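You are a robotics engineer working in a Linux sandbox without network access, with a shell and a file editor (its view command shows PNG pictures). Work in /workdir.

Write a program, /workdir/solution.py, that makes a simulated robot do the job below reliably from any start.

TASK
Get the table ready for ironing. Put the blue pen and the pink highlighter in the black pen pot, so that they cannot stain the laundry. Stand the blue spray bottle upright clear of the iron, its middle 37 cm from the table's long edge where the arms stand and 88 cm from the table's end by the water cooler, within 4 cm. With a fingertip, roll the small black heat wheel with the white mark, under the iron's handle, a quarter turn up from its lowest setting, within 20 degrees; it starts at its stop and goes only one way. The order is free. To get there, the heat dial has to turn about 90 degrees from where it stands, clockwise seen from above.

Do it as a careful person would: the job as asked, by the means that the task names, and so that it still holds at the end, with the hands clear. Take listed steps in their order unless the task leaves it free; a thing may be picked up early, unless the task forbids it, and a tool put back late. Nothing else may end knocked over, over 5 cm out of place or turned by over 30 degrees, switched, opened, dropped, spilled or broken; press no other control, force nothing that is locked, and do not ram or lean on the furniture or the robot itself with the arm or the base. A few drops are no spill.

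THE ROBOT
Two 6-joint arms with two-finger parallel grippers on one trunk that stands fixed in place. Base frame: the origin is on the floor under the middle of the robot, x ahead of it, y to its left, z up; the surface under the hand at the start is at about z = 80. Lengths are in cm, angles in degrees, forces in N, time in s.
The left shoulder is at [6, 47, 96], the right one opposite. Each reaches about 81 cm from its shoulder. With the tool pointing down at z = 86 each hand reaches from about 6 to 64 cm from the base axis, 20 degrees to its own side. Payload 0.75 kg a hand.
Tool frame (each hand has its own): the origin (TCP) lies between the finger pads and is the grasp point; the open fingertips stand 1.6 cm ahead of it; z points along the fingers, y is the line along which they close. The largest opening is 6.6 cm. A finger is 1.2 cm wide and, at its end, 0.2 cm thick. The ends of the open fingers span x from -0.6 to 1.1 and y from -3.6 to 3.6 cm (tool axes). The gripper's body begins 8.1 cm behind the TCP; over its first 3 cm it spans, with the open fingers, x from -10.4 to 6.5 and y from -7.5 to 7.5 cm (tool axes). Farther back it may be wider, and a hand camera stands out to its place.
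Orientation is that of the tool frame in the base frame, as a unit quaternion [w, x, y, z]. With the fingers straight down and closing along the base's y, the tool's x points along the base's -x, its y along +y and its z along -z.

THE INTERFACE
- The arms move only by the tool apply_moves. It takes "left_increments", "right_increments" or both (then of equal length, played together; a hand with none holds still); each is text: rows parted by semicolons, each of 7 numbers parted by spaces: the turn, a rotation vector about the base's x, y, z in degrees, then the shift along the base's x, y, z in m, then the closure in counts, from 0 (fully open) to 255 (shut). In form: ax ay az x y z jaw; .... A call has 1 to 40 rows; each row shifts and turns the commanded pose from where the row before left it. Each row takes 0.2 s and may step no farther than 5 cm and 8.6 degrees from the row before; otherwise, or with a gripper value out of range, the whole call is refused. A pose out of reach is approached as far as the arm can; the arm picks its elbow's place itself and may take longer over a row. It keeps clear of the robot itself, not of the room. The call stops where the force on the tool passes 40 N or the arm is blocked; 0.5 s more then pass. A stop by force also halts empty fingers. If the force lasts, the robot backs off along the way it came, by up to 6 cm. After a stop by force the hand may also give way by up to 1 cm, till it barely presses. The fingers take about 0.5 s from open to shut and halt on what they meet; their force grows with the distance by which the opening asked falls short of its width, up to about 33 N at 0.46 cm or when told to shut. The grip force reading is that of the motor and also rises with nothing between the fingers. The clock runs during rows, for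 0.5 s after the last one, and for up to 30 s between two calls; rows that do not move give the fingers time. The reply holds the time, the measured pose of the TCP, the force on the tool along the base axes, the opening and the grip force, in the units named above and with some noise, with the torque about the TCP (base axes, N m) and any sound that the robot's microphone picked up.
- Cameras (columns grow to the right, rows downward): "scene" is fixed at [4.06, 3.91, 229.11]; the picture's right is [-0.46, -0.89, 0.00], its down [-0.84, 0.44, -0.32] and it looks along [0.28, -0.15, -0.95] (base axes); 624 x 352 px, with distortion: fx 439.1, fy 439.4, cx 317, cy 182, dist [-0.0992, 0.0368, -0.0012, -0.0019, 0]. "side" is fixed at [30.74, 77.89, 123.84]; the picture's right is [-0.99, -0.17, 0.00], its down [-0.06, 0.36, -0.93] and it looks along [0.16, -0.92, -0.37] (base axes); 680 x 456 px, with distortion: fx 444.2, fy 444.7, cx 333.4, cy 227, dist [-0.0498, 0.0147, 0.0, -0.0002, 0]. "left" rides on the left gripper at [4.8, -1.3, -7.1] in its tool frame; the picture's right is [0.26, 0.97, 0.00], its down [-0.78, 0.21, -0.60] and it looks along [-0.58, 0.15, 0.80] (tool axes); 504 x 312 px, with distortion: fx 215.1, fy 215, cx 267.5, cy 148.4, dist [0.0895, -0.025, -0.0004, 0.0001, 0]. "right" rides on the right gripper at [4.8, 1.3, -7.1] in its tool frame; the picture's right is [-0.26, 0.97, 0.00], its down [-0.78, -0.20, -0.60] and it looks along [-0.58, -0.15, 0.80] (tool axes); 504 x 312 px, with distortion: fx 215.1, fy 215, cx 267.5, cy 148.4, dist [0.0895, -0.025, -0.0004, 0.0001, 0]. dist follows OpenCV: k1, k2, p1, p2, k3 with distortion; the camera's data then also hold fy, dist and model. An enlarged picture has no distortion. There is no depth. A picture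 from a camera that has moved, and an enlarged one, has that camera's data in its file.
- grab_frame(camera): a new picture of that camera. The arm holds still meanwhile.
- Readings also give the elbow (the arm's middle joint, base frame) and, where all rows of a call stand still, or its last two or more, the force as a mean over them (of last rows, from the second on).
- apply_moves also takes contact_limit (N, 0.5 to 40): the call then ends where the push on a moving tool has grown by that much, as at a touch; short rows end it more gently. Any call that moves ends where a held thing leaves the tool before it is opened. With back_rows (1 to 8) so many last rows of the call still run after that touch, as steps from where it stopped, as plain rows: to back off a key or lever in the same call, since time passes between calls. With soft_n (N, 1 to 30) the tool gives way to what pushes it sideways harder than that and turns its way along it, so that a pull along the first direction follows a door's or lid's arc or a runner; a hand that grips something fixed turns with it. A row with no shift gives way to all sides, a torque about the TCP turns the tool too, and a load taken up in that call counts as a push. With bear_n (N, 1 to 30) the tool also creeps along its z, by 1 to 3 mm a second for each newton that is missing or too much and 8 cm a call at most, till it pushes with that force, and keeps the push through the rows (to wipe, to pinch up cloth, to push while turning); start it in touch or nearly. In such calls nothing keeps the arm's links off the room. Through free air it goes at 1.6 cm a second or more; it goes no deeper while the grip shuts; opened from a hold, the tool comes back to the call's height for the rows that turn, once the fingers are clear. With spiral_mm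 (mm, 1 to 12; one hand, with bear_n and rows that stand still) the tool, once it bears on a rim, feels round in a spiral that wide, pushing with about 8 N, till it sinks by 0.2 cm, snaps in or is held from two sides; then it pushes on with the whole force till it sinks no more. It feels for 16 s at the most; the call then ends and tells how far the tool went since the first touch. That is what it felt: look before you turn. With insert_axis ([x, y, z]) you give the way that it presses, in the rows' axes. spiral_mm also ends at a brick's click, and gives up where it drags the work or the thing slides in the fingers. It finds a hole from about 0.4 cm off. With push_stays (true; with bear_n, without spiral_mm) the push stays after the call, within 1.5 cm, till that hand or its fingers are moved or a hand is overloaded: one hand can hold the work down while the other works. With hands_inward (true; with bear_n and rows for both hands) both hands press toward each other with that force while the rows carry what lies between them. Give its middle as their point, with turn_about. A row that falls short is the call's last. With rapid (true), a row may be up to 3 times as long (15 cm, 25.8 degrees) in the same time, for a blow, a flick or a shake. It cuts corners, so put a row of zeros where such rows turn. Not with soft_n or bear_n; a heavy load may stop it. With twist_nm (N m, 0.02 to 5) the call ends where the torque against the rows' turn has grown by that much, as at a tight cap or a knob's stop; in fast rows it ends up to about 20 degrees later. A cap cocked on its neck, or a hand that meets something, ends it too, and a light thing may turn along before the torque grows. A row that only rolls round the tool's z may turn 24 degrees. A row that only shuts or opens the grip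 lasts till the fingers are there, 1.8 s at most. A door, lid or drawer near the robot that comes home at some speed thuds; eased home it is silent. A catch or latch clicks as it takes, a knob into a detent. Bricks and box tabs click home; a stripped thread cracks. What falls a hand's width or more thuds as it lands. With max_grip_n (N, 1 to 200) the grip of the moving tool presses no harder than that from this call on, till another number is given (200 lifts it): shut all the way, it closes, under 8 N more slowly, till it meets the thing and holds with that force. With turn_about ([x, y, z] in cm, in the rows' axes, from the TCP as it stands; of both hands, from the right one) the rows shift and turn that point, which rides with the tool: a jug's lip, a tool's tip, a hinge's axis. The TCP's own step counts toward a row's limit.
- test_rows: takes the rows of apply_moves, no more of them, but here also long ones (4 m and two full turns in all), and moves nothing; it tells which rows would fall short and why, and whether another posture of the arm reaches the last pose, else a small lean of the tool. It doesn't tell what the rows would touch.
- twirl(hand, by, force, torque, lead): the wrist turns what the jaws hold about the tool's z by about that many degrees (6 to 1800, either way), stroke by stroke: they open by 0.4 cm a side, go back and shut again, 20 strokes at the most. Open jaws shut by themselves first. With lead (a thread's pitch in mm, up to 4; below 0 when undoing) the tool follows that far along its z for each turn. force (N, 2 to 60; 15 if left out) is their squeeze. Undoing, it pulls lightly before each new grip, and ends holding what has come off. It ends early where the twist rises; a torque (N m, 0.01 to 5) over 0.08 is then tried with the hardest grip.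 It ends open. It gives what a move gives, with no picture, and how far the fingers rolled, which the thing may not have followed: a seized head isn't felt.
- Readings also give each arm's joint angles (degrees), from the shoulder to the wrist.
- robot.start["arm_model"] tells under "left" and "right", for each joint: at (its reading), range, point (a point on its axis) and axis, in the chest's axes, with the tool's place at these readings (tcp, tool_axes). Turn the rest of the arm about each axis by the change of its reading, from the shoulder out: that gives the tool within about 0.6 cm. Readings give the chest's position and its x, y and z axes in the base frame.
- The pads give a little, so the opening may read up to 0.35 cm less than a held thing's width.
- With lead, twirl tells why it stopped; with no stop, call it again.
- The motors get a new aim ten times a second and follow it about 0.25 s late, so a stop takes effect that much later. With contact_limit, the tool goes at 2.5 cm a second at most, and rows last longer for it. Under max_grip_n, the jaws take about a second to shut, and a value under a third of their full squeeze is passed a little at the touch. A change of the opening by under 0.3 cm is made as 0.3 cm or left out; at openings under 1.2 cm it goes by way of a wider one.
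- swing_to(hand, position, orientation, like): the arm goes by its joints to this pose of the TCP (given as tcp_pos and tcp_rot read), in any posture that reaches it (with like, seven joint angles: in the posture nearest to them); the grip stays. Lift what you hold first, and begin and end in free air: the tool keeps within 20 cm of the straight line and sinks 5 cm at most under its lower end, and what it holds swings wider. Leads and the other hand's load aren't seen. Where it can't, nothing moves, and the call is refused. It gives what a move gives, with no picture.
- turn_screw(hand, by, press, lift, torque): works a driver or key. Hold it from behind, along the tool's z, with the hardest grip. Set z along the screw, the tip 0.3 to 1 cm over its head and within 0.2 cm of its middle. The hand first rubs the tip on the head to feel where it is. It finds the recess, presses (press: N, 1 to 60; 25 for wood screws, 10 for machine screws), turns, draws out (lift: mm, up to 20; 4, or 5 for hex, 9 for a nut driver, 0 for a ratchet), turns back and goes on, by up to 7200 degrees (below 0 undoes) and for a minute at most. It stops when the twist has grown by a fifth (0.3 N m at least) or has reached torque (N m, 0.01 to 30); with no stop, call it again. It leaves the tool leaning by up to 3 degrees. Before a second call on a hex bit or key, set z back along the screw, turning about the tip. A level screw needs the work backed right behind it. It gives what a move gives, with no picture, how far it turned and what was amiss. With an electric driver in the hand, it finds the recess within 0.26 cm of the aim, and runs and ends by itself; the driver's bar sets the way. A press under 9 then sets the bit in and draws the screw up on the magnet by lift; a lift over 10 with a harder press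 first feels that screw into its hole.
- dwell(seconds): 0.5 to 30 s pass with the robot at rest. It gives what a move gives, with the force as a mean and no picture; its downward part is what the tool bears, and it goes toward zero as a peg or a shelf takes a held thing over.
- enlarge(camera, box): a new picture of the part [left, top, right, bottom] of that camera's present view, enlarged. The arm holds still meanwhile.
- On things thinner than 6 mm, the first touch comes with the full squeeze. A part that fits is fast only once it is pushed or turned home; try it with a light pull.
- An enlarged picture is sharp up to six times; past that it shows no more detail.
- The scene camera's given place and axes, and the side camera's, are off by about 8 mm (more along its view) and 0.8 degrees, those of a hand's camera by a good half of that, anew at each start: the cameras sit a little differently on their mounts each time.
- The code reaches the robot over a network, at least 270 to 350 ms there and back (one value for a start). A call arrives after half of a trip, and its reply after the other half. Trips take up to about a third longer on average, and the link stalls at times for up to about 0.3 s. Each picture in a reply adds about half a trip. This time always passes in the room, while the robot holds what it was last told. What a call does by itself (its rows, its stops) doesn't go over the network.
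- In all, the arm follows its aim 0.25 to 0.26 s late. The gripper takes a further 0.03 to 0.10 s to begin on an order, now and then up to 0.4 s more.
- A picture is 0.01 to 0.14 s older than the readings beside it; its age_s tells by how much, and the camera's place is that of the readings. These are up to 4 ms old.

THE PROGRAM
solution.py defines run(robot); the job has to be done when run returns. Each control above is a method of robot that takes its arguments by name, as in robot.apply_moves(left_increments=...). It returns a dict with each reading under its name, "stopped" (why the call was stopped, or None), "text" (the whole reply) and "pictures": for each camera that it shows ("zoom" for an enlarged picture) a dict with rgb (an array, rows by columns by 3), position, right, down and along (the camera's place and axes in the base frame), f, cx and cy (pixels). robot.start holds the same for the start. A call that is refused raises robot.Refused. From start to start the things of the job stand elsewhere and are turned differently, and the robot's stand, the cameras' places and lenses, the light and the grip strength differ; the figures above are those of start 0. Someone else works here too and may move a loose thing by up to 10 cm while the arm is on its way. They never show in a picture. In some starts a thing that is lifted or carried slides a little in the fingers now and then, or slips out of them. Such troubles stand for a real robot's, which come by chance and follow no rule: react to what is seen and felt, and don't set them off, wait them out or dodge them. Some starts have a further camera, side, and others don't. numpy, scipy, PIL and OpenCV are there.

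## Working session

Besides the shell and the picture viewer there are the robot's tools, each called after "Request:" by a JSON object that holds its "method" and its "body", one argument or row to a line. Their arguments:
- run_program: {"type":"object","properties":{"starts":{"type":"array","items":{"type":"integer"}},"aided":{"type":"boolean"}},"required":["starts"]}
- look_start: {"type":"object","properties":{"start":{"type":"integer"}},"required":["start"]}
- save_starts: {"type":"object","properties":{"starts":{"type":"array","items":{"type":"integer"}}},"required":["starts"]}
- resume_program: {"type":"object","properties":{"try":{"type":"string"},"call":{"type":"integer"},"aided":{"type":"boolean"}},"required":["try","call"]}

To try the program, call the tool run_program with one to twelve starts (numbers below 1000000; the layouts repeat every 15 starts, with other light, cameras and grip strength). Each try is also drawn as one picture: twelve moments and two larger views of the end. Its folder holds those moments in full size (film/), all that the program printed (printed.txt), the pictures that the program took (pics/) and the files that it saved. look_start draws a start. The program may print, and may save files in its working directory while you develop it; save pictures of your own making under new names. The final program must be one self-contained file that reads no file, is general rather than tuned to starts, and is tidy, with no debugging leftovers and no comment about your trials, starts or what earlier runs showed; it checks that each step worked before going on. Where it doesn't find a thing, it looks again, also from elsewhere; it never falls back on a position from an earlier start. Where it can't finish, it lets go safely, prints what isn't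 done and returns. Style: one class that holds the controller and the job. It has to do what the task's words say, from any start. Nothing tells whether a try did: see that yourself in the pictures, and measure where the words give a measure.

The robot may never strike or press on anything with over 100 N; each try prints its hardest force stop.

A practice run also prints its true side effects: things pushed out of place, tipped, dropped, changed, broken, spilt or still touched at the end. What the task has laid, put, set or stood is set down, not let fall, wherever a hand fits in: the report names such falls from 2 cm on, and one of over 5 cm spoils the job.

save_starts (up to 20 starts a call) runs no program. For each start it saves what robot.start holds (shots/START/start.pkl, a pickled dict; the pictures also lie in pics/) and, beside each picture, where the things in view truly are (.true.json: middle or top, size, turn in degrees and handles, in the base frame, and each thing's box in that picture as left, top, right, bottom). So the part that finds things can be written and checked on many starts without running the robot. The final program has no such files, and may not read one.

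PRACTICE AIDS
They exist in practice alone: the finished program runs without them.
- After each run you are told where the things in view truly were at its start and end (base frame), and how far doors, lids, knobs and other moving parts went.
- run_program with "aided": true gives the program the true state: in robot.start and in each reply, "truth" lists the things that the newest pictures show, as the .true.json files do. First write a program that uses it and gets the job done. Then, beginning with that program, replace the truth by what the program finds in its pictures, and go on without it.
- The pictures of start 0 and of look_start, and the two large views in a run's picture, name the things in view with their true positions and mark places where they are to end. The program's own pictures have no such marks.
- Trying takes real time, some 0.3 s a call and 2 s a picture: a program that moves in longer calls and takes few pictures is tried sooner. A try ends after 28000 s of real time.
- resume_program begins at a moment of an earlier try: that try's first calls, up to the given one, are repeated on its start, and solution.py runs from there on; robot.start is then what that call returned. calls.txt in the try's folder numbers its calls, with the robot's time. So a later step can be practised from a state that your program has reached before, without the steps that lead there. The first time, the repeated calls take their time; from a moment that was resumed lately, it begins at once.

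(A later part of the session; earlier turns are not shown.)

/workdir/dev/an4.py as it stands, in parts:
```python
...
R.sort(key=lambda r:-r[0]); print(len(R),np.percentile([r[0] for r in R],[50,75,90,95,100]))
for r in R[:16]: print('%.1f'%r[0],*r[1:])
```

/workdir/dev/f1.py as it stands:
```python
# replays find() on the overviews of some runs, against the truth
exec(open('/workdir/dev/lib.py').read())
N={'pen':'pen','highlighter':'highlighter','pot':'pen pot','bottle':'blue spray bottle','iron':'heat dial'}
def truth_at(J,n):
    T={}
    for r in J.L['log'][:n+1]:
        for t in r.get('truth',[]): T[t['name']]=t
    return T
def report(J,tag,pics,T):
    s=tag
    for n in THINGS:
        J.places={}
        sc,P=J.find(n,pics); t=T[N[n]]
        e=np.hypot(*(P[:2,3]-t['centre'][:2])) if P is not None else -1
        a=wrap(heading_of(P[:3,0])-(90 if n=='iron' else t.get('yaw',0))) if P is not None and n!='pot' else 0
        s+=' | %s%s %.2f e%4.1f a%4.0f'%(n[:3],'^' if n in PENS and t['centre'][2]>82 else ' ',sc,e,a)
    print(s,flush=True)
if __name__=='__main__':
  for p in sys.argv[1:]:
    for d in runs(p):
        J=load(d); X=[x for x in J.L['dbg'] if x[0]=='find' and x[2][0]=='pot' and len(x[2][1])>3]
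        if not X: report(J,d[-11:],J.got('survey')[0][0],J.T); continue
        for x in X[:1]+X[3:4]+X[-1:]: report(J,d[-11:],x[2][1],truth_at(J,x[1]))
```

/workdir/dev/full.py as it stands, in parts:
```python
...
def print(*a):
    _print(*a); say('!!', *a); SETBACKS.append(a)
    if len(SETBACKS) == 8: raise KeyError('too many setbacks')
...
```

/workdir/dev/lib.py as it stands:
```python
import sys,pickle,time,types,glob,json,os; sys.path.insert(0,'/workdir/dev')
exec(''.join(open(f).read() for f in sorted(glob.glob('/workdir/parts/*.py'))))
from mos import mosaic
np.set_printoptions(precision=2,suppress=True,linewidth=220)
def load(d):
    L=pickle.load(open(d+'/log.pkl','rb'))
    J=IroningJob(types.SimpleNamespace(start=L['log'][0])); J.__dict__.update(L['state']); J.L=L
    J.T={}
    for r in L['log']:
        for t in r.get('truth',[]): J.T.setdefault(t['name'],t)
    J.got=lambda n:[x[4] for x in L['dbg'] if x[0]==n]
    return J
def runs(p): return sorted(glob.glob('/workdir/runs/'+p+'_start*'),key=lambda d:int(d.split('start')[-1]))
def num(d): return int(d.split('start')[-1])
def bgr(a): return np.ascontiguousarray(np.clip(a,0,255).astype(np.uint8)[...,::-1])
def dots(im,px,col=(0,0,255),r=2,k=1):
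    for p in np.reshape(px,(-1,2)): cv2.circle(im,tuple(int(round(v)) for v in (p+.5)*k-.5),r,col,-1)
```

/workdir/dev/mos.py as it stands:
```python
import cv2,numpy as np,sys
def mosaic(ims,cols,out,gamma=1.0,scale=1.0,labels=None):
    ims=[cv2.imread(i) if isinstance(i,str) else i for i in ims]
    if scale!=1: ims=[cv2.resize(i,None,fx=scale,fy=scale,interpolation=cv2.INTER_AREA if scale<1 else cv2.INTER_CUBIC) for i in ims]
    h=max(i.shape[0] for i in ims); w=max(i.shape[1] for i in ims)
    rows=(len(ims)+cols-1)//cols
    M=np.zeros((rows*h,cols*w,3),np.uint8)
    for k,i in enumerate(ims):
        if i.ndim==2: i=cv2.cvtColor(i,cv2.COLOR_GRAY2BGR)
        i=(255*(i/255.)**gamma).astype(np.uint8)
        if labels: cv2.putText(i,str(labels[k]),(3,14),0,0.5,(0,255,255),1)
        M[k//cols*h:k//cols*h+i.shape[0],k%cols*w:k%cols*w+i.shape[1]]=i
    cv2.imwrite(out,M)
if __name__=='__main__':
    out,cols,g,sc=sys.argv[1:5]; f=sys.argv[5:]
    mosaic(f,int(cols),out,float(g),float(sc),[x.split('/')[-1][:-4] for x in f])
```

Request:
{"method": "run_program", "body": {
  "starts": [52,56,57,58,59,60,61,62,63,64,65,67],
  "aided": true
}}

```text
start 52: the program ran to its end; ended at 517 s after 244 calls; force stops 0; side effects: none; picture: runs/026_start52/film.png
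truly, at the start (base frame, cm): heat dial middle [69.0, -31.0, 86.3], turned to 0.0 degrees (shut 0.0, open 210.0); pen middle [37.8, 14.4, 80.5], turned -5.0 degrees; pen pot middle [44.2, -3.4, 84.9], turned -83.0 degrees; highlighter middle [53.3, -31.8, 80.8], turned 97.0 degrees; blue spray bottle middle [51.0, -15.0, 86.9], turned -90.0 degrees; packing table top [84.0, 7.0, 80.0], turned -90.0 degrees; trigger middle [51.0, -11.5, 94.3], turned to -0.0 degrees (shut 0.0, open 20.0); spray head middle [51.0, -13.9, 89.5], turned -90.0 degrees; strip of tape middle [36.5, -89.8, 80.0], turned -90.0 degrees; strip of tape middle [42.5, -89.8, 80.0], turned -90.0 degrees
truly, at the end (base frame, cm): heat dial middle [69.0, -31.0, 86.3], turned to 88.9 degrees (shut 0.0, open 210.0); pen middle [43.6, -3.5, 86.3], turned 77.0 degrees; pen pot middle [44.3, -3.2, 84.9], turned -84.0 degrees; highlighter middle [45.7, -3.0, 86.4], turned 19.0 degrees; blue spray bottle middle [62.0, 18.6, 86.9], turned 0.0 degrees; packing table top [84.0, 7.0, 80.0], turned -90.0 degrees; strip of tape middle [36.5, -89.8, 80.0], turned -90.0 degrees; strip of tape middle [42.5, -89.8, 80.0], turned -90.0 degrees
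truly, parts that move: heat dial turns from 0 (shut) to 210 (open) degrees: 0 at the start, 0 to 88.9 on the way, 88.9 at the end; trigger turns from 0 (shut) to 20 (open) degrees: -0 at the start, -0 to -0 on the way, -0 at the end
The table is ready for ironing.

start 56: the program ran to its end; ended at 471 s after 241 calls; force stops 0; side effects: none; picture: runs/026_start56/film.png
truly, at the start (base frame, cm): heat dial middle [69.0, -26.0, 86.3], turned to 0.0 degrees (shut 0.0, open 210.0); pen middle [44.6, 19.0, 80.5], turned -6.0 degrees; pen pot middle [48.6, 9.2, 84.9], turned 148.0 degrees; highlighter middle [34.0, -20.4, 80.8], turned 111.0 degrees; blue spray bottle middle [51.0, -10.0, 86.9], turned -90.0 degrees; packing table top [84.0, 12.0, 80.0], turned -90.0 degrees; strip of tape middle [36.5, -84.8, 80.0], turned -90.0 degrees; trigger middle [51.0, -6.5, 94.3], turned to -0.0 degrees (shut 0.0, open 20.0); strip of tape middle [42.5, -84.8, 80.0], turned -90.0 degrees; spray head middle [51.0, -8.9, 89.5], turned -90.0 degrees; strip of tape middle [48.5, -84.8, 80.0], turned -90.0 degrees
truly, at the end (base frame, cm): heat dial middle [69.0, -26.0, 86.3], turned to 83.9 degrees (shut 0.0, open 210.0); pen middle [49.1, 8.3, 86.4], turned 58.0 degrees; pen pot middle [48.5, 9.2, 84.9], turned 149.0 degrees; highlighter middle [47.3, 8.1, 86.4], turned -128.0 degrees; blue spray bottle middle [62.2, 21.9, 86.9], turned -49.0 degrees; packing table top [84.0, 12.0, 80.0], turned -90.0 degrees; strip of tape middle [36.5, -84.8, 80.0], turned -90.0 degrees; strip of tape middle [42.5, -84.8, 80.0], turned -90.0 degrees; strip of tape middle [48.5, -84.8, 80.0], turned -90.0 degrees
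truly, parts that move: heat dial turns from 0 (shut) to 210 (open) degrees: 0 at the start, 0 to 83.9 on the way, 83.9 at the end; trigger turns from 0 (shut) to 20 (open) degrees: -0 at the start, -0 to -0 on the way, -0 at the end
The table is ready for ironing.

start 57: the program ran to its end; ended at 535 s after 260 calls; force stops 0; side effects: none; picture: runs/026_start57/film.png
truly, at the start (base frame, cm): heat dial middle [69.0, -16.0, 86.3], turned to 0.0 degrees (shut 0.0, open 210.0); pen middle [43.8, 39.8, 80.5], turned -98.0 degrees; pen pot middle [43.7, 17.8, 84.9], turned -73.0 degrees; highlighter middle [35.6, -17.6, 80.8], turned 159.0 degrees; blue spray bottle middle [51.0, 0.0, 86.9], turned -90.0 degrees; packing table top [84.0, 22.0, 80.0], turned -90.0 degrees; strip of tape middle [36.5, -74.8, 80.0], turned -90.0 degrees; trigger middle [51.0, 3.5, 94.3], turned to -0.0 degrees (shut 0.0, open 20.0); strip of tape middle [42.5, -74.8, 80.0], turned -90.0 degrees; spray head middle [51.0, 1.1, 89.5], turned -90.0 degrees; strip of tape middle [48.5, -74.8, 80.0], turned -90.0 degrees; creased handkerchief middle [65.8, -56.3, 80.1], its own corners [[51.8, -43.6, 80.1], [52.8, -68.4, 80.2], [78.2, -68.1, 80.1], [77.3, -43.2, 80.1]], 100% lying open
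truly, at the end (base frame, cm): heat dial middle [69.0, -16.0, 86.3], turned to 95.8 degrees (shut 0.0, open 210.0); pen middle [44.0, 17.0, 86.3], turned 165.0 degrees; pen pot middle [43.7, 17.8, 84.9], turned -73.0 degrees; highlighter middle [45.2, 17.7, 86.4], turned 178.0 degrees; blue spray bottle middle [61.1, 32.6, 86.9], turned -13.0 degrees; packing table top [84.0, 22.0, 80.0], turned -90.0 degrees; strip of tape middle [36.5, -74.8, 80.0], turned -90.0 degrees; strip of tape middle [42.5, -74.8, 80.0], turned -90.0 degrees; strip of tape middle [48.5, -74.8, 80.0], turned -90.0 degrees
truly, parts that move: heat dial turns from 0 (shut) to 210 (open) degrees: 0 at the start, 0 to 95.8 on the way, 95.8 at the end; trigger turns from 0 (shut) to 20 (open) degrees: -0 at the start, -0 to -0 on the way, -0 at the end
Setback: something has been moved
The table is ready for ironing.

start 58: the program ran to its end; ended at 488 s after 256 calls; force stops 0; side effects: none; picture: runs/026_start58/film.png
truly, at the start (base frame, cm): heat dial middle [74.0, -21.0, 86.3], turned to 0.0 degrees (shut 0.0, open 210.0); pen middle [49.8, 29.6, 80.5], turned 44.0 degrees; pen pot middle [45.0, 10.2, 84.9], turned -14.0 degrees; highlighter middle [46.6, -14.7, 80.8], turned -153.0 degrees; blue spray bottle middle [56.0, -5.0, 86.9], turned -90.0 degrees; packing table top [89.0, 17.0, 80.0], turned -90.0 degrees; strip of tape middle [41.5, -79.8, 80.0], turned -90.0 degrees; strip of tape middle [47.5, -79.8, 80.0], turned -90.0 degrees; trigger middle [56.0, -1.5, 94.3], turned to -0.0 degrees (shut 0.0, open 20.0); spray head middle [56.0, -3.9, 89.5], turned -90.0 degrees; strip of tape middle [53.5, -79.8, 80.0], turned -90.0 degrees
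truly, at the end (base frame, cm): heat dial middle [74.0, -21.0, 86.3], turned to 86.3 degrees (shut 0.0, open 210.0); pen middle [45.6, 10.7, 86.2], turned -98.0 degrees; pen pot middle [44.9, 10.1, 84.9], turned -13.0 degrees; highlighter middle [43.6, 11.5, 86.5], turned 157.0 degrees; blue spray bottle middle [65.6, 27.5, 86.9], turned -2.0 degrees; packing table top [89.0, 17.0, 80.0], turned -90.0 degrees; strip of tape middle [41.5, -79.8, 80.0], turned -90.0 degrees; strip of tape middle [47.5, -79.8, 80.0], turned -90.0 degrees; strip of tape middle [53.5, -79.8, 80.0], turned -90.0 degrees
truly, parts that move: heat dial turns from 0 (shut) to 210 (open) degrees: 0 at the start, 0 to 86.3 on the way, 86.3 at the end; trigger turns from 0 (shut) to 20 (open) degrees: -0 at the start, -0 to -0 on the way, -0 at the end
The table is ready for ironing.

start 59: the program ran to its end; ended at 578 s after 295 calls; force stops 0; side effects: none; picture: runs/026_start59/film.png
truly, at the start (base frame, cm): heat dial middle [69.0, -21.0, 86.3], turned to 0.0 degrees (shut 0.0, open 210.0); pen middle [49.6, 26.9, 80.5], turned 89.0 degrees; pen pot middle [46.2, 12.7, 84.9], turned 161.0 degrees; highlighter middle [34.7, -25.6, 80.8], turned -42.0 degrees; blue spray bottle middle [51.0, -5.0, 86.9], turned -90.0 degrees; packing table top [84.0, 17.0, 80.0], turned -90.0 degrees; strip of tape middle [36.5, -79.8, 80.0], turned -90.0 degrees; strip of tape middle [42.5, -79.8, 80.0], turned -90.0 degrees; trigger middle [51.0, -1.5, 94.3], turned to -0.0 degrees (shut 0.0, open 20.0); spray head middle [51.0, -3.9, 89.5], turned -90.0 degrees; strip of tape middle [48.5, -79.8, 80.0], turned -90.0 degrees; creased handkerchief middle [65.8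, -61.3, 80.1], its own corners [[51.8, -48.6, 80.1], [52.8, -73.4, 80.2], [78.2, -73.1, 80.1], [77.3, -48.2, 80.1]], 100% lying open
truly, at the end (base frame, cm): heat dial middle [69.0, -21.0, 86.3], turned to 83.6 degrees (shut 0.0, open 210.0); pen middle [47.1, 13.6, 86.4], turned -17.0 degrees; pen pot middle [46.2, 12.7, 84.9], turned 161.0 degrees; highlighter middle [46.3, 12.4, 85.9], turned -16.0 degrees; blue spray bottle middle [60.3, 27.0, 86.9], turned -50.0 degrees; packing table top [84.0, 17.0, 80.0], turned -90.0 degrees; strip of tape middle [36.5, -79.8, 80.0], turned -90.0 degrees; strip of tape middle [42.5, -79.8, 80.0], turned -90.0 degrees; strip of tape middle [48.5, -79.8, 80.0], turned -90.0 degrees
truly, parts that move: heat dial turns from 0 (shut) to 210 (open) degrees: 0 at the start, 0 to 83.6 on the way, 83.6 at the end; trigger turns from 0 (shut) to 20 (open) degrees: -0 at the start, -0 to -0 on the way, -0 at the end
Setback: something has been moved
The table is ready for ironing.

start 60: the program ran to its end; ended at 572 s after 272 calls; force stops 0; side effects: none; picture: runs/026_start60/film.png
truly, at the start (base frame, cm): heat dial middle [69.0, -21.0, 86.3], turned to 0.0 degrees (shut 0.0, open 210.0); pen middle [40.1, 27.9, 80.5], turned -149.0 degrees; pen pot middle [44.5, 16.5, 84.9], turned 171.0 degrees; highlighter middle [44.7, -4.3, 80.8], turned 91.0 degrees; blue spray bottle middle [51.0, -5.0, 86.9], turned -90.0 degrees; packing table top [84.0, 17.0, 80.0], turned -90.0 degrees; trigger middle [51.0, -1.5, 94.3], turned to -0.0 degrees (shut 0.0, open 20.0); spray head middle [51.0, -3.9, 89.5], turned -90.0 degrees; strip of tape middle [36.5, -79.8, 80.0], turned -90.0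 degrees; strip of tape middle [42.5, -79.8, 80.0], turned -90.0 degrees; strip of tape middle [48.5, -79.8, 80.0], turned -90.0 degrees
truly, at the end (base frame, cm): heat dial middle [69.0, -21.0, 86.3], turned to 86.8 degrees (shut 0.0, open 210.0); pen middle [45.0, 17.3, 86.3], turned -175.0 degrees; pen pot middle [44.6, 16.5, 84.9], turned 171.0 degrees; highlighter middle [45.4, 15.9, 86.1], turned -176.0 degrees; blue spray bottle middle [60.1, 25.3, 86.9], turned -49.0 degrees; packing table top [84.0, 17.0, 80.0], turned -90.0 degrees; strip of tape middle [36.5, -79.8, 80.0], turned -90.0 degrees; strip of tape middle [42.5, -79.8, 80.0], turned -90.0 degrees; strip of tape middle [48.5, -79.8, 80.0], turned -90.0 degrees
truly, parts that move: heat dial turns from 0 (shut) to 210 (open) degrees: 0 at the start, 0 to 86.8 on the way, 86.8 at the end; trigger turns from 0 (shut) to 20 (open) degrees: -0 at the start, -0 to -0 on the way, -0 at the end
Setback: the highlighter slipped out of the fingers
The table is ready for ironing.

start 61: the program ran to its end; ended at 498 s after 240 calls; force stops 0; side effects: none; picture: runs/026_start61/film.png
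truly, at the start (base frame, cm): heat dial middle [69.0, -31.0, 86.3], turned to 0.0 degrees (shut 0.0, open 210.0); pen middle [38.6, 15.6, 80.5], turned -73.0 degrees; pen pot middle [46.0, -3.5, 84.9], turned 37.0 degrees; highlighter middle [33.5, -22.8, 80.8], turned 52.0 degrees; blue spray bottle middle [51.0, -15.0, 86.9], turned -90.0 degrees; packing table top [84.0, 7.0, 80.0], turned -90.0 degrees; trigger middle [51.0, -11.5, 94.3], turned to -0.0 degrees (shut 0.0, open 20.0); spray head middle [51.0, -13.9, 89.5], turned -90.0 degrees; strip of tape middle [36.5, -89.8, 80.0], turned -90.0 degrees
truly, at the end (base frame, cm): heat dial middle [69.0, -31.0, 86.3], turned to 90.6 degrees (shut 0.0, open 210.0); pen middle [45.7, -4.2, 86.2], turned 118.0 degrees; pen pot middle [46.0, -3.5, 84.9], turned 37.0 degrees; highlighter middle [46.8, -3.4, 85.9], turned -98.0 degrees; blue spray bottle middle [60.4, 17.6, 86.9], turned -24.0 degrees; packing table top [84.0, 7.0, 80.0], turned -90.0 degrees; strip of tape middle [36.5, -89.8, 80.0], turned -90.0 degrees
truly, parts that move: heat dial turns from 0 (shut) to 210 (open) degrees: 0 at the start, 0 to 90.6 on the way, 90.6 at the end; trigger turns from 0 (shut) to 20 (open) degrees: -0 at the start, -0 to -0 on the way, -0 at the end
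The table is ready for ironing.

start 62: the program ran to its end; ended at 546 s after 289 calls; force stops 0; side effects: none; picture: runs/026_start62/film.png
truly, at the start (base frame, cm): heat dial middle [69.0, -21.0, 86.3], turned to 0.0 degrees (shut 0.0, open 210.0); pen middle [48.3, 34.1, 80.5], turned 100.0 degrees; pen pot middle [42.4, 8.4, 84.9], turned 173.0 degrees; highlighter middle [31.9, -21.3, 80.8], turned -103.0 degrees; blue spray bottle middle [51.0, -5.0, 86.9], turned -90.0 degrees; packing table top [84.0, 17.0, 80.0], turned -90.0 degrees; strip of tape middle [36.5, -79.8, 80.0], turned -90.0 degrees; trigger middle [51.0, -1.5, 94.3], turned to -0.0 degrees (shut 0.0, open 20.0); strip of tape middle [42.5, -79.8, 80.0], turned -90.0 degrees; spray head middle [51.0, -3.9, 89.5], turned -90.0 degrees; strip of tape middle [48.5, -79.8, 80.0], turned -90.0 degrees; creased handkerchief middle [65.8, -61.3, 80.1], its own corners [[51.8, -48.6, 80.1], [52.7, -73.4, 80.2], [78.2, -73.1, 80.1], [77.3, -48.2, 80.1]], 100% lying open
truly, at the end (base frame, cm): heat dial middle [69.0, -21.0, 86.3], turned to 90.4 degrees (shut 0.0, open 210.0); pen middle [41.9, 7.7, 86.3], turned -173.0 degrees; pen pot middle [42.4, 8.4, 84.9], turned 173.0 degrees; highlighter middle [43.3, 9.8, 86.4], turned -130.0 degrees; blue spray bottle middle [60.3, 27.1, 86.9], turned -50.0 degrees; packing table top [84.0, 17.0, 80.0], turned -90.0 degrees; strip of tape middle [36.5, -79.8, 80.0], turned -90.0 degrees; strip of tape middle [42.5, -79.8, 80.0], turned -90.0 degrees; strip of tape middle [48.5, -79.8, 80.0], turned -90.0 degrees
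truly, parts that move: heat dial turns from 0 (shut) to 210 (open) degrees: 0 at the start, 0 to 90.4 on the way, 90.4 at the end; trigger turns from 0 (shut) to 20 (open) degrees: -0 at the start, -0 to -0 on the way, -0 at the end
Setback: the highlighter is no longer where it was seen
The table is ready for ironing.

start 63: the program ran to its end; ended at 530 s after 270 calls; force stops 0; side effects: none; picture: runs/026_start63/film.png
truly, at the start (base frame, cm): heat dial middle [69.0, -21.0, 86.3], turned to 0.0 degrees (shut 0.0, open 210.0); pen middle [48.5, 29.4, 80.5], turned 97.0 degrees; pen pot middle [45.2, 15.0, 84.9], turned -173.0 degrees; highlighter middle [42.8, -30.4, 80.8], turned 5.0 degrees; blue spray bottle middle [51.0, -5.0, 86.9], turned -90.0 degrees; packing table top [84.0, 17.0, 80.0], turned -90.0 degrees; trigger middle [51.0, -1.5, 94.3], turned to -0.0 degrees (shut 0.0, open 20.0); spray head middle [51.0, -3.9, 89.5], turned -90.0 degrees; strip of tape middle [36.5, -79.8, 80.0], turned -90.0 degrees; strip of tape middle [42.5, -79.8, 80.0], turned -90.0 degrees; strip of tape middle [48.5, -79.8, 80.0], turned -90.0 degrees
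truly, at the end (base frame, cm): heat dial middle [69.0, -21.0, 86.3], turned to 83.8 degrees (shut 0.0, open 210.0); pen middle [45.8, 16.2, 86.4], turned 4.0 degrees; pen pot middle [45.2, 15.0, 84.9], turned -173.0 degrees; highlighter middle [46.1, 15.0, 86.2], turned 0.0 degrees; blue spray bottle middle [60.1, 26.6, 86.9], turned -52.0 degrees; packing table top [84.0, 17.0, 80.0], turned -90.0 degrees; strip of tape middle [36.5, -79.8, 80.0], turned -90.0 degrees; strip of tape middle [42.5, -79.8, 80.0], turned -90.0 degrees; strip of tape middle [48.5, -79.8, 80.0], turned -90.0 degrees
truly, parts that move: heat dial turns from 0 (shut) to 210 (open) degrees: 0 at the start, 0 to 83.8 on the way, 83.8 at the end; trigger turns from 0 (shut) to 20 (open) degrees: -0 at the start, -0 to -0 on the way, -0 at the end
Setback: the highlighter is no longer where it was seen
The table is ready for ironing.

start 64: the program ran to its end; ended at 449 s after 228 calls; force stops 0; side effects: none; picture: runs/026_start64/film.png
truly, at the start (base frame, cm): heat dial middle [69.0, -21.0, 86.3], turned to 0.0 degrees (shut 0.0, open 210.0); pen middle [33.5, 23.2, 80.5], turned 124.0 degrees; pen pot middle [43.5, 7.8, 84.9], turned 118.0 degrees; highlighter middle [36.4, -15.0, 80.8], turned 23.0 degrees; blue spray bottle middle [51.0, -5.0, 86.9], turned -90.0 degrees; packing table top [84.0, 17.0, 80.0], turned -90.0 degrees; trigger middle [51.0, -1.5, 94.3], turned to -0.0 degrees (shut 0.0, open 20.0); strip of tape middle [36.5, -79.8, 80.0], turned -90.0 degrees; spray head middle [51.0, -3.9, 89.5], turned -90.0 degrees; strip of tape middle [42.5, -79.8, 80.0], turned -90.0 degrees; strip of tape middle [48.5, -79.8, 80.0], turned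 -90.0 degrees
truly, at the end (base frame, cm): heat dial middle [69.0, -21.0, 86.3], turned to 91.3 degrees (shut 0.0, open 210.0); pen middle [42.9, 7.1, 86.4], turned -74.0 degrees; pen pot middle [43.5, 7.8, 84.9], turned 118.0 degrees; highlighter middle [44.4, 8.9, 86.3], turned -116.0 degrees; blue spray bottle middle [60.4, 27.5, 86.9], turned -52.0 degrees; packing table top [84.0, 17.0, 80.0], turned -90.0 degrees; strip of tape middle [36.5, -79.8, 80.0], turned -90.0 degrees; strip of tape middle [42.5, -79.8, 80.0], turned -90.0 degrees; strip of tape middle [48.5, -79.8, 80.0], turned -90.0 degrees
truly, parts that move: heat dial turns from 0 (shut) to 210 (open) degrees: 0 at the start, 0 to 91.3 on the way, 91.3 at the end; trigger turns from 0 (shut) to 20 (open) degrees: -0 at the start, -0 to -0 on the way, -0 at the end
The table is ready for ironing.

start 65: the program ran to its end; ended at 468 s after 221 calls; force stops 0; side effects: none; picture: runs/026_start65/film.png
truly, at the start (base frame, cm): heat dial middle [74.0, -26.0, 86.3], turned to 0.0 degrees (shut 0.0, open 210.0); pen middle [37.7, 16.8, 80.5], turned 22.0 degrees; pen pot middle [48.1, 4.1, 84.9], turned -78.0 degrees; highlighter middle [40.7, -25.3, 80.8], turned 51.0 degrees; blue spray bottle middle [56.0, -10.0, 86.9], turned -90.0 degrees; packing table top [89.0, 12.0, 80.0], turned -90.0 degrees; strip of tape middle [41.5, -84.8, 80.0], turned -90.0 degrees; strip of tape middle [47.5, -84.8, 80.0], turned -90.0 degrees; trigger middle [56.0, -6.5, 94.3], turned to -0.0 degrees (shut 0.0, open 20.0); spray head middle [56.0, -8.9, 89.5], turned -90.0 degrees; strip of tape middle [53.5, -84.8, 80.0], turned -90.0 degrees
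truly, at the end (base frame, cm): heat dial middle [74.0, -26.0, 86.3], turned to 89.5 degrees (shut 0.0, open 210.0); pen middle [47.9, 3.4, 86.3], turned -76.0 degrees; pen pot middle [48.1, 4.1, 84.9], turned -77.0 degrees; highlighter middle [49.4, 5.2, 86.4], turned 47.0 degrees; blue spray bottle middle [65.9, 21.6, 86.9], turned -26.0 degrees; packing table top [89.0, 12.0, 80.0], turned -90.0 degrees; strip of tape middle [41.5, -84.8, 80.0], turned -90.0 degrees; strip of tape middle [47.5, -84.8, 80.0], turned -90.0 degrees
truly, parts that move: heat dial turns from 0 (shut) to 210 (open) degrees: 0 at the start, 0 to 89.5 on the way, 89.5 at the end; trigger turns from 0 (shut) to 20 (open) degrees: -0 at the start, -0 to -0 on the way, -0 at the end
The table is ready for ironing.

start 67: the program ran to its end; ended at 539 s after 272 calls; force stops 0; side effects: none; picture: runs/026_start67/film.png
truly, at the start (base frame, cm): heat dial middle [69.0, -31.0, 86.3], turned to 0.0 degrees (shut 0.0, open 210.0); pen middle [37.8, 14.4, 80.5], turned -5.0 degrees; pen pot middle [44.2, -3.4, 84.9], turned -83.0 degrees; highlighter middle [53.3, -31.8, 80.8], turned 97.0 degrees; blue spray bottle middle [51.0, -15.0, 86.9], turned -90.0 degrees; packing table top [84.0, 7.0, 80.0], turned -90.0 degrees; spray head middle [51.0, -13.9, 89.5], turned -90.0 degrees; trigger middle [51.0, -11.5, 94.3], turned to -0.0 degrees (shut 0.0, open 20.0); black iron middle [69.0, -33.4, 87.0], turned 90.0 degrees
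truly, at the end (base frame, cm): heat dial middle [69.0, -31.0, 86.3], turned to 87.2 degrees (shut 0.0, open 210.0); pen middle [45.2, -2.4, 86.5], turned 156.0 degrees; pen pot middle [44.2, -3.4, 84.9], turned -83.0 degrees; highlighter middle [44.3, -4.1, 86.0], turned -12.0 degrees; blue spray bottle middle [61.3, 17.7, 86.9], turned 1.0 degrees; packing table top [84.0, 7.0, 80.0], turned -90.0 degrees; strip of tape middle [36.5, -89.8, 80.0], turned -90.0 degrees; strip of tape middle [42.5, -89.8, 80.0], turned -90.0 degrees
truly, parts that move: heat dial turns from 0 (shut) to 210 (open) degrees: 0 at the start, 0 to 87.2 on the way, 87.2 at the end; trigger turns from 0 (shut) to 20 (open) degrees: -0 at the start, -0 to -0 on the way, -0 at the end
Setback: the highlighter slipped out of the fingers
The table is ready for ironing.
```

```bash
cd /workdir; python dev/an.py 026 | cut -c1-400; python dev/an4.py 026 | head -5
```

```text
52 | off bot2.1 hig1.1 pen2.2 | wheel 46>48 33>40 | HO:bot; #89 bottle 1.7 (confirm left bottle); #99 bottle 0.4 (lower left <60.73)
56 | off bot1.3 hig0.4 pen1.3 | wheel 46>39 46>34 14>11 | #65 bottle 0.6 (confirm left bottle); #76 bottle 0.4 (lower left <59.97)
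57 | off bot0.2 hig0.4 pen0.7 | wheel 46>47 39>48 | #62 bottle 0.2 (confirm left bottle); HO:hig; #113 highlighter 5.6 (confirm left highlight); #115 Setback: something has been moved
58 | off bot0.7 hig0.5 pen1.0 | wheel 46>34 46>18 36>16 18>16 | #71 bottle 0.3 (lower left <65.21)
59 | off bot0.4 hig0.7 pen1.4 | wheel 46>56 21>26 | HO:hig; #122 highlighter 9.8 tilt109 (confirm left highlight); #124 Setback: something has been moved; HO:hig
60 | off bot0.8 hig5.6 pen1.2 | wheel 46>55 22>32 | #75 bottle 0.3 (lower left <59.90); HO:hig; #131 Setback: the highlighter slipped out of the fingers
61 | off bot2.1 hig0.5 pen0.8 | wheel 46>47 37>43 | HO:bot
62 | off bot0.4 hig0.6 pen1.0 | wheel 46>14 46>32 41>31 10>10 | #65 bottle 0.3 (confirm left bottle); #91 highlighter 5.2 tilt89 (confirm right highligh); #94 Setback: the highlighter is no longer where it was seen
63 | off bot0.7 hig1.0 pen1.3 | wheel 46>48 37>36 | HO:hig; #92 highlighter 5.8 (confirm right highligh); #95 Setback: the highlighter is no longer where it was seen; HO:hig
64 | off bot0.6 hig0.9 pen0.5 | wheel 46>50 29>40 | 
65 | off bot0.5 hig0.4 pen0.6 | wheel 46>50 29>37 | HO:bot; #64 bottle 0.4 (lower right <39.45); #79 bottle 0.2 (confirm left bottle)
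67 | off bot0.7 hig5.5 pen0.7 | wheel 46>55 21>32 | HO:bot; #90 bottle 0.4 (confirm left bottle); #125 Setback: the highlighter slipped out of the fingers
24 [0.41 0.64 1.05 1.22 2.16]
2.2 026_start52 left pen [1.43 1.09] [1.69 1.35] 1.0 [ 42  29  78  62  40 -82]
1.2 026_start60 left pen [-1.02 -0.51] [-1.12 -0.5 ] -1.0 [ 56  13 106 -69  58 106]
1.2 026_start60 left highlighter [-0.96 -0.33] [-1.15 -0.37] 0.0 [ 48   6 109 -53  34  75]
0.7 026_start59 left pen [-0.58 -0.29] [-0.68 -0.15] -1.0 [ 50  12 107 -77  35  98]
```

```bash
cd /workdir; cat dev/truepose.py dev/recal.py dev/caltest.py | head -120; grep -h "^= calibrate" runs/02[456]_start*/dbg.txt | sed 's/.*-> //' | tr '\n' ' '; grep -h "^= calibrate" runs/026_start52/dbg.txt | sed 's/.*-> //'
```

```text
import sys,pickle,numpy as np,cv2
sys.path.insert(0,'dev')
from base0 import *
from scipy.optimize import least_squares
from mos import mosaic
np.set_printoptions(precision=2,suppress=True,linewidth=200)
def adj(pic,x):
    p=dict(pic); R=Rot.from_rotvec(x[:3],degrees=True).as_matrix()
    for k in('right','down','along'): p[k]=R@pic[k]
    p['position']=pic['position']+x[3:6]; return p
def scene_cal(log):
    obs=[]; T={t['name']:t for t in log[0]['truth']}; lines=[]
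    for d in log:
        if d['tag'].startswith('zoom scene'):
            pic=d['pictures']['zoom']; im=pic['rgb'].astype(float); H,W=im.shape[:2]
            for n in('pen','highlighter'):
                t=T[n]; c=np.array(t['centre']); a=np.radians(t['yaw']); e=np.array([np.cos(a),np.sin(a),0])*t['size'][0]/2
                uv=project(np.array([c-e,c+e]),pic)
                if (uv<25).any() or (uv>[W-25,H-25]).any(): continue
                m=np.zeros((H,W),np.uint8); cv2.line(m,tuple(uv[0].astype(int)),tuple(uv[1].astype(int)),1,60)
                bg=np.median(im[m>0],0); l=np.log(im+8)-np.log(bg+8)
                sel=(l[...,0]-l[...,1]>.12)|(l.min(2)>.25) if n=='highlighter' else (l[...,2]-l[...,0]>.7)&(l[...,2]>-.4)
                k,lab,st,cen=cv2.connectedComponentsWithStats(cv2.morphologyEx((sel&(m>0)).astype(np.uint8),cv2.MORPH_CLOSE,np.ones((5,5))))
                if k<2: continue
                p=np.argwhere(lab==1+st[1:,4].argmax())[:,::-1].astype(float); u=np.linalg.svd(p-p.mean(0),full_matrices=False)[2][0]; q=(p-p.mean(0))@u
                mid=p.mean(0)+u*(q.min()+q.max())/2
                obs.append((pic,c if n=='highlighter' else c-e/7.1*2.3,mid,n))
            xb=T['packing table']['top'][0]-29.5
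            for x,y in [(xb,y) for y in range(-45,40,4)]:
                uv=project(np.array([[x+k,y,80] for k in np.arange(-4,4,.05)]),pic)
                if (uv<2).any() or (uv>[W-3,H-3]).any(): continue
                v=cv2.remap(pic['rgb'],uv[:,:1].astype(np.float32),uv[:,1:].astype(np.float32),cv2.INTER_LINEAR)[:,0].astype(float)
                g=v[:,0]; 
                if g[:10].std()>4 or g[-10:].std()>4 or g[:10].mean()<1.8*g[-10:].mean() or g.max()>g[:10].mean()*1.1: continue
                k=np.argmax(g<.6*g[:10].mean()); lines.append((pic,xb,uv[k]))
    return obs,lines
def onplane(uv,p,z=80):
    r=p['along']+p['right']*(uv[0]-p['cx'])/p['f']+p['down']*(uv[1]-p['cy'])/p['f']; return p['position']+r*(z-p['position'][2])/r[2]
X0,Y0,S=15,-90,5
gx,gy=np.meshgrid(np.arange(0,105*S)/S+X0,np.arange(0,190*S)/S+Y0,indexing='ij')
G=np.stack([gx,gy,np.full_like(gx,80)],-1).reshape(-1,3)
def ortho(pic,img=None,mask=None):
    img=pic['rgb'] if img is None else img
    uv=project(G,pic); P=G-pic['position']; z=P@pic['along']
    ok=(z>1)&(np.abs(P@pic['right'])<1.4*z)&(np.abs(P@pic['down'])<1.0*z); uv[~ok]=-100
    uv=uv.reshape(*gx.shape,2).astype(np.float32)
    m=np.ones(img.shape[:2],np.uint8) if mask is None else mask.astype(np.uint8)
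    return cv2.remap(img,uv[...,0],uv[...,1],cv2.INTER_LINEAR),cv2.remap(m,uv[...,0],uv[...,1],cv2.INTER_NEAREST)>0
def band(o,m):
    g=np.log(o.astype(np.float32).mean(2)+10); m=m.astype(np.float32)
    f=lambda s:cv2.GaussianBlur(g*m,(0,0),s)/(cv2.GaussianBlur(m,(0,0),s)+1e-6)
    b=f(1.5)-f(5); return (np.tanh(b/0.015)*m).astype(np.float32)
def solve(pic,mask,ref,refm):
    x=np.zeros(6)
    for it,rad in enumerate((22,12,5,4)):
        p=adj(pic,x); o,m=ortho(p,mask=mask); m&=(np.linalg.norm(G-p['position'],axis=1)<65).reshape(m.shape); b=band(o,m); h=16
        A=[];B=[]
        for i in range(h+rad,b.shape[0]-h-rad,12):
            for j in range(h+rad,b.shape[1]-h-rad,12):
                if m[i-h:i+h,j-h:j+h].all() and refm[i-h:i+h,j-h:j+h].mean()>.95:
                    c=cv2.matchTemplate(ref[i-h-rad:i+h+rad,j-h-rad:j+h+rad],b[i-h:i+h,j-h:j+h],cv2.TM_CCOEFF_NORMED)
                    _,mx,_,(u,v)=cv2.minMaxLoc(c)
                    if mx>0.4 and 0<u<2*rad and 0<v<2*rad:
                        du=.5*(c[v,u-1]-c[v,u+1])/(c[v,u-1]-2*c[v,u]+c[v,u+1]); dv=.5*(c[v-1,u]-c[v+1,u])/(c[v-1,u]-2*c[v,u]+c[v+1,u])
                        A.append([gx[i,j],gy[i,j],80]); B.append([gx[i,j]+(v+dv-rad)/S,gy[i,j]+(u+du-rad)/S,80])
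        if len(A)<12: return None,0
        uv=project(np.array(A),p); B=np.array(B)
        for fs in((8,3,1.5) if it==0 else (2,.7)):
            r=least_squares(lambda x:np.r_[(project(B,adj(pic,x))-uv).ravel(),x[:3]/10,x[3:]/2],x,loss='cauchy',f_scale=fs); x=r.x
        e=np.linalg.norm(project(B,adj(pic,x))-uv,axis=1)
    return x,(int((e<1).sum()),len(e))
if __name__=='__main__':
    d0=sys.argv[1]; log=pickle.load(open(d0+'/log.pkl','rb'))
    obs,lines=scene_cal(log)
    r=least_squares(lambda x:np.r_[np.concatenate([project(P,adj(p,x))[0]-uv for p,P,uv,n in obs]),[3*(onplane(uv,adj(p,x))[0]-xb) for p,xb,uv in lines],x[:3]/.5,x[3:]/.5],np.zeros(6),loss='soft_l1')
    xs=r.x; print('scene',xs,len(obs),len(lines),r.fun[:2*len(obs)],np.median(r.fun[2*len(obs):-6]))
    ref=np.zeros(gx.shape+(3,),np.uint8); refm=np.zeros(gx.shape,bool)
    for d in log:
        if d['tag'].startswith('grab scene') or d['tag'].startswith('zoom scene'):
            o,m=ortho(adj(list(d['pictures'].values())[0],xs)); m=cv2.erode(m.astype(np.uint8),np.ones((5,5)))>0; ref[m]=o[m]; refm|=m
    cv2.imwrite('v/ortho.png',ref[...,::-1])
    refm&=gx>23.5
    ref=band(ref,refm); out=[]
    for h in('right','left'):
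        ds=[d for d in log if d['tag'].startswith('grab '+h)]
        mask=np.max([d['pictures'][h]['rgb'].max(2) for d in ds],0)>115
        mask=cv2.erode(mask.astype(np.uint8),np.ones((7,7)))
        for d in ds:
            pic=d['pictures'][h]; x,n=solve(pic,mask,ref,refm)
            mv=log[[id(e) for e in log].index(id(d))-1]; R=q2R(mv[h+'_tcp_rot']); p=np.array(mv[h+'_tcp_pos'])
            if x is None: print(h,'fail'); continue
            dt=x[3:]+(Rot.from_rotvec(x[:3],degrees=True).as_matrix()-np.eye(3))@(p-pic['position'])
            print(h[0],np.array(mv[h+'_joint angles']).round(0)[[0,1,3,4,5,6]],'base',x[:3].round(1),dt.round(1),'tool',(R.T@x[:3]).round(1),(R.T@dt).round(1),n)
            out.append(dict(h=h,q=mv[h+'_joint angles'],x=x,n=n,p=p,R=R,cam=pic['position'],F=mv[h+'_wrist_force'],T=mv[h+'_ft_torque']))
    pickle.dump((out,log[0]['arm_model']),open(d0+'/true.pkl','wb'))
exec(open('/workdir/dev/lib.py').read())
for d in runs(sys.argv[1]):
    J=load(d); ov,views=J.got('survey')[0]; ex=J.got('extra')[0]
    allp=ov+[v for h in HANDS for v in views[h]]+[e[1] for e in ex]
    J.joint_error={h:np.zeros(6) for h in HANDS}; J.camera_error={c:np.zeros(6) for c in HANDS+('scene',)}
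    for p in allp: p['pose']=J.camera_pose(p,J.camera_error,J.joint_error); p['gain']=np.ones(3)
    J.set_reference(ov[0])
    for p in allp[:-len(ex)]: p['gain']=J.gain(p)
    r=J.calibrate(ov,views); J.reference['pose']=ov[0]['pose']
    for p in allp: p['pose']=J.camera_pose(p,J.camera_error,J.joint_error)
    for e in ex:
        if e[0] in('pen','highlighter','end'): e[1]['clear']=~J.finger_mask[e[1]['camera']]
        e[1]['gain']=J.gain(e[1])
    print(num(d),'%.2f'%r,*J.joint_error.values(),J.camera_error['scene'])
    J.L['state']={k:v for k,v in J.__dict__.items() if k not in('robot','L','got','T')}; pickle.dump(J.L,open(d+'/log.pkl','wb'))
import sys,pickle,time,types; sys.path.insert(0,'dev')
src=''.join(open('parts/'+f).read() for f in('00_head.py','10_kin.py','20_pics.py','30_cal.py')); exec(src)
np.set_printoptions(precision=2,suppress=True,linewidth=200)
log=pickle.load(open(sys.argv[1]+'/log.pkl','rb'))
J=IroningJob(types.SimpleNamespace(start=log[0])); tiles=[]; views={'left':[],'right':[]}
for d in log[1:]:
    if 'left_tcp_pos' in d: J.readings=d
    elif d['tag'].startswith(('zoom scene','grab scene')): tiles.append(J.picture('scene',d))
    else: h=d['tag'].split()[1]; views[h].append(J.picture(h,d))
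for h in HANDS:
0.12 11.0s 0.12 11.2s 0.12 11.0s 0.13 11.5s 0.14 11.3s 0.15 12.1s 0.12 11.2s 0.12 10.5s 0.11 11.2s 0.12 10.7s 0.11 11.1s 0.10 11.3s 0.10 11.4s 0.11 10.9s 0.11 10.8s 0.11 11.1s 0.13 11.5s 0.13 11.5s 0.11 11.4s 0.13 11.4s 0.17 11.2s 0.14 11.3s 0.12 11.4s 0.10 11.5s 0.17 11.5s 0.12 13.0s 0.11 12.6s 0.14 11.2s 0.12 12.5s 0.12 12.7s 0.13 11.4s 0.12 13.2s 0.11 13.0s 0.12 12.2s 0.13 10.3s 0.15 13.2s 0.17 11.5s
```

```bash
cd /workdir; sed -i 's/for r in R\[:16\]:/for r in (R[:16] if not os.environ.get("LAY") else sorted([r for r in R if int(r[1].split("start")[1])%15 in eval(os.environ["LAY"])],key=lambda r:(int(r[1].split("start")[1])%15,r[2],r[1]))):/' dev/an4.py; LAY="(0,7)" python dev/an4.py 022 023 024 025 026; cat > dev/c2.py <<'EOF'
exec(open('/workdir/dev/lib.py').read())
rows=[]
for d in sum([runs(p) for p in sys.argv[1:]],[]):
    J=load(d); rows.append((num(d)%15,num(d),d[-11:],J.joint_error['left'].round(1),J.joint_error['right'].round(1),J.camera_error['scene'].round(1)))
for r in sorted(rows,key=lambda r:r[:2]):
    if r[0] in (0,7,8): print(*r[2:])
A=np.array([np.r_[r[3],r[4]] for r in rows]); print(A.mean(0),A.std(0))
EOF
python dev/c2.py 022 023 024 025 026
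```

```text
121 [0.37 0.57 0.74 1.25 2.48]
1.4 022_start15 left pen [-1.22 -0.47] [-1.29 -0.43] 4.0 [ 56  13 106 -69  58 106]
1.1 022_start15 left highlighter [-0.91 -0.34] [-1.05 -0.34] 0.0 [ 48   6 110 -54  35  75]
0.4 023_start30 left pen [-0.25 -0.35] [-0.25 -0.32] 0.0 [ 57  21  95 -63  72 108]
0.3 023_start30 left highlighter [-0.07 -0.19] [-0.19 -0.25] 0.0 [ 47   7 107 -52  35  73]
0.3 025_start45 left pen [-0.15 -0.1 ] [-0.25 -0.1 ] -1.0 [ 52   8 111 -75  46 104]
0.3 025_start45 left highlighter [-0.07 -0.13] [-0.18 -0.2 ] 1.0 [ 47   8 106 -52  36  73]
1.2 026_start60 left pen [-1.02 -0.51] [-1.12 -0.5 ] -1.0 [ 56  13 106 -69  58 106]
1.2 026_start60 left highlighter [-0.96 -0.33] [-1.15 -0.37] 0.0 [ 48   6 109 -53  34  75]
0.6 /022_start7 left pen [0.16 0.43] [0.3  0.48] 0.0 [ 50  29  73  26  35 -38]
0.5 022_start22 left pen [0.13 0.42] [0.08 0.5 ] -1.0 [ 63  28  79 -70  38  86]
1.8 024_start37 left pen [0.93 1.15] [1.21 1.27] 5.0 [ 43  34  69  57  41 -74]
1.6 025_start52 left pen [0.44 1.21] [0.47 1.51] -5.0 [ 62  27  81 -67  35  83]
2.2 026_start52 left pen [1.43 1.09] [1.69 1.35] 1.0 [ 42  29  78  62  40 -82]
0.5 026_start67 left pen [-0.03  0.54] [-0.01  0.45] 2.0 [ 65  32  72 -68  50  90]
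0.7 /022_start7 right highlighter [-0.55 -0.29] [-0.58 -0.34] 0.0 [ 57  20  87 -51  37  64]
0.6 /022_start7 right highlighter [-0.16 -0.53] [-0.08 -0.58] 0.0 [ 37  32  72  45  60 -80]
0.2 022_start22 right highlighter [-0.11 -0.21] [-0.11 -0.14] 0.0 [ 57  21  85 -50  38  63]
0.4 024_start37 right highlighter [-0.33 -0.06] [-0.35 -0.01] 1.0 [ 58  22  84 -52  39  67]
0.6 025_start52 right highlighter [-0.28 -0.53] [-0.29 -0.49] -1.0 [ 56  21  86 -49  36  63]
0.6 026_start52 right highlighter [-0.31 -0.55] [-0.23 -0.5 ] -1.0 [ 56  21  86 -49  36  62]
0.7 026_start67 right highlighter [-0.62 -0.19] [-0.63 -0.24] -1.0 [ 57  21  86 -50  37  63]
022_start15 [ 0.9 -0.1 -0.2 -1.9 -0.7  1.6] [-0.2 -0.1 -0.2  0.3  1.5  2.3] [-0.   0.8 -0.2  0.4 -0.   0.2]
023_start30 [ 1.2  0.  -0.1 -2.1 -1.5  1. ] [-0.6 -0.  -0.3  0.3  1.6  1.6] [ 0.2 -0.4 -0.6 -0.1  0.   0.3]
025_start45 [ 1.1  0.2 -0.1 -2.1 -1.5  1. ] [-0.5  0.1 -0.1  0.2  1.4  2. ] [-0.1  0.2 -0.   0.2  0.  -0.5]
026_start60 [ 0.8  0.  -0.4 -1.8 -0.5  1.1] [-0.2 -0.1  0.   0.4  1.4  2. ] [ 0.1  0.2  0.2  0.1 -0.1  0.2]
/022_start7 [-1.6 -0.1 -0.2  4.9 -1.  -4.6] [-1.3 -0.3 -0.3  4.3 -1.7 -0.6] [ 0.2  0.6 -0.3  0.4 -0.  -0.4]
022_start22 [-1.9 -0.  -0.1  5.  -1.  -4.8] [-1.3 -0.2 -0.2  4.5 -2.  -1.1] [-0.3  0.4  0.   0.1  0.2  0.5]
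024_start37 [-0.7  0.1 -0.   3.5 -0.5 -3.2] [-1.1 -0.1 -0.2  4.5 -1.8 -1.3] [ 0.6  0.2 -0.3  0.  -0.4  0.7]
025_start52 [-0.3 -0.2 -0.3  2.3 -0.6 -1.6] [-1.2  0.  -0.2  4.1 -2.1 -0.9] [-0.  -0.6 -0.2 -0.4 -0.1 -0.3]
026_start52 [-0.4 -0.1 -0.3  2.3 -0.7 -1.6] [-1.2 -0.  -0.3  4.1 -2.1 -1. ] [-0.  -0.6 -0.2 -0.4 -0.2 -0.3]
026_start67 [-1.9 -0.1  0.1  5.2 -1.1 -4.7] [-1.  -0.1 -0.4  3.7 -1.3  0. ] [ 0.5  0.3 -0.5  0.2 -0.4 -0.5]
/022_start8 [-0.4  0.  -0.1  0.8 -0.7  1.8] [ 0.4  0.1 -0.3 -1.  -1.6  1.6] [ 0.   0.4  0.5  0.1 -0.  -0.5]
023_start23 [-0.3 -0.1 -0.3  0.8 -0.4  1.8] [ 0.2 -0.1 -0.2 -0.9 -1.5  1.7] [ 0.2 -0.1  0.4  0.  -0.   0.4]
024_start23 [-0.4 -0.1 -0.3  0.8 -0.5  1.8] [ 0.4 -0.1 -0.2 -1.  -1.6  1.7] [ 0.3 -0.1  0.4  0.  -0.1  0.7]
024_start38 [-0.3  0.  -0.3  0.8 -0.5  2. ] [ 0.5  0.  -0.1 -1.  -1.8  1.3] [ 0.2 -0.1  0.3  0.2 -0.1 -0.9]
025_start53 [-0.3 -0.  -0.4  0.7 -0.5  2. ] [ 0.1 -0.2 -0.3 -0.8 -1.4  1.4] [ 0.2 -0.2 -0.1  0.  -0.1  0.6]
[ 0.12  0.01 -0.13 -0.5  -0.04 -0.15  0.01 -0.05 -0.12 -0.11 -0.17 -0.4 ] [0.62 0.14 0.18 2.01 0.92 2.49 0.71 0.11 0.16 2.03 1.07 1.92]
```

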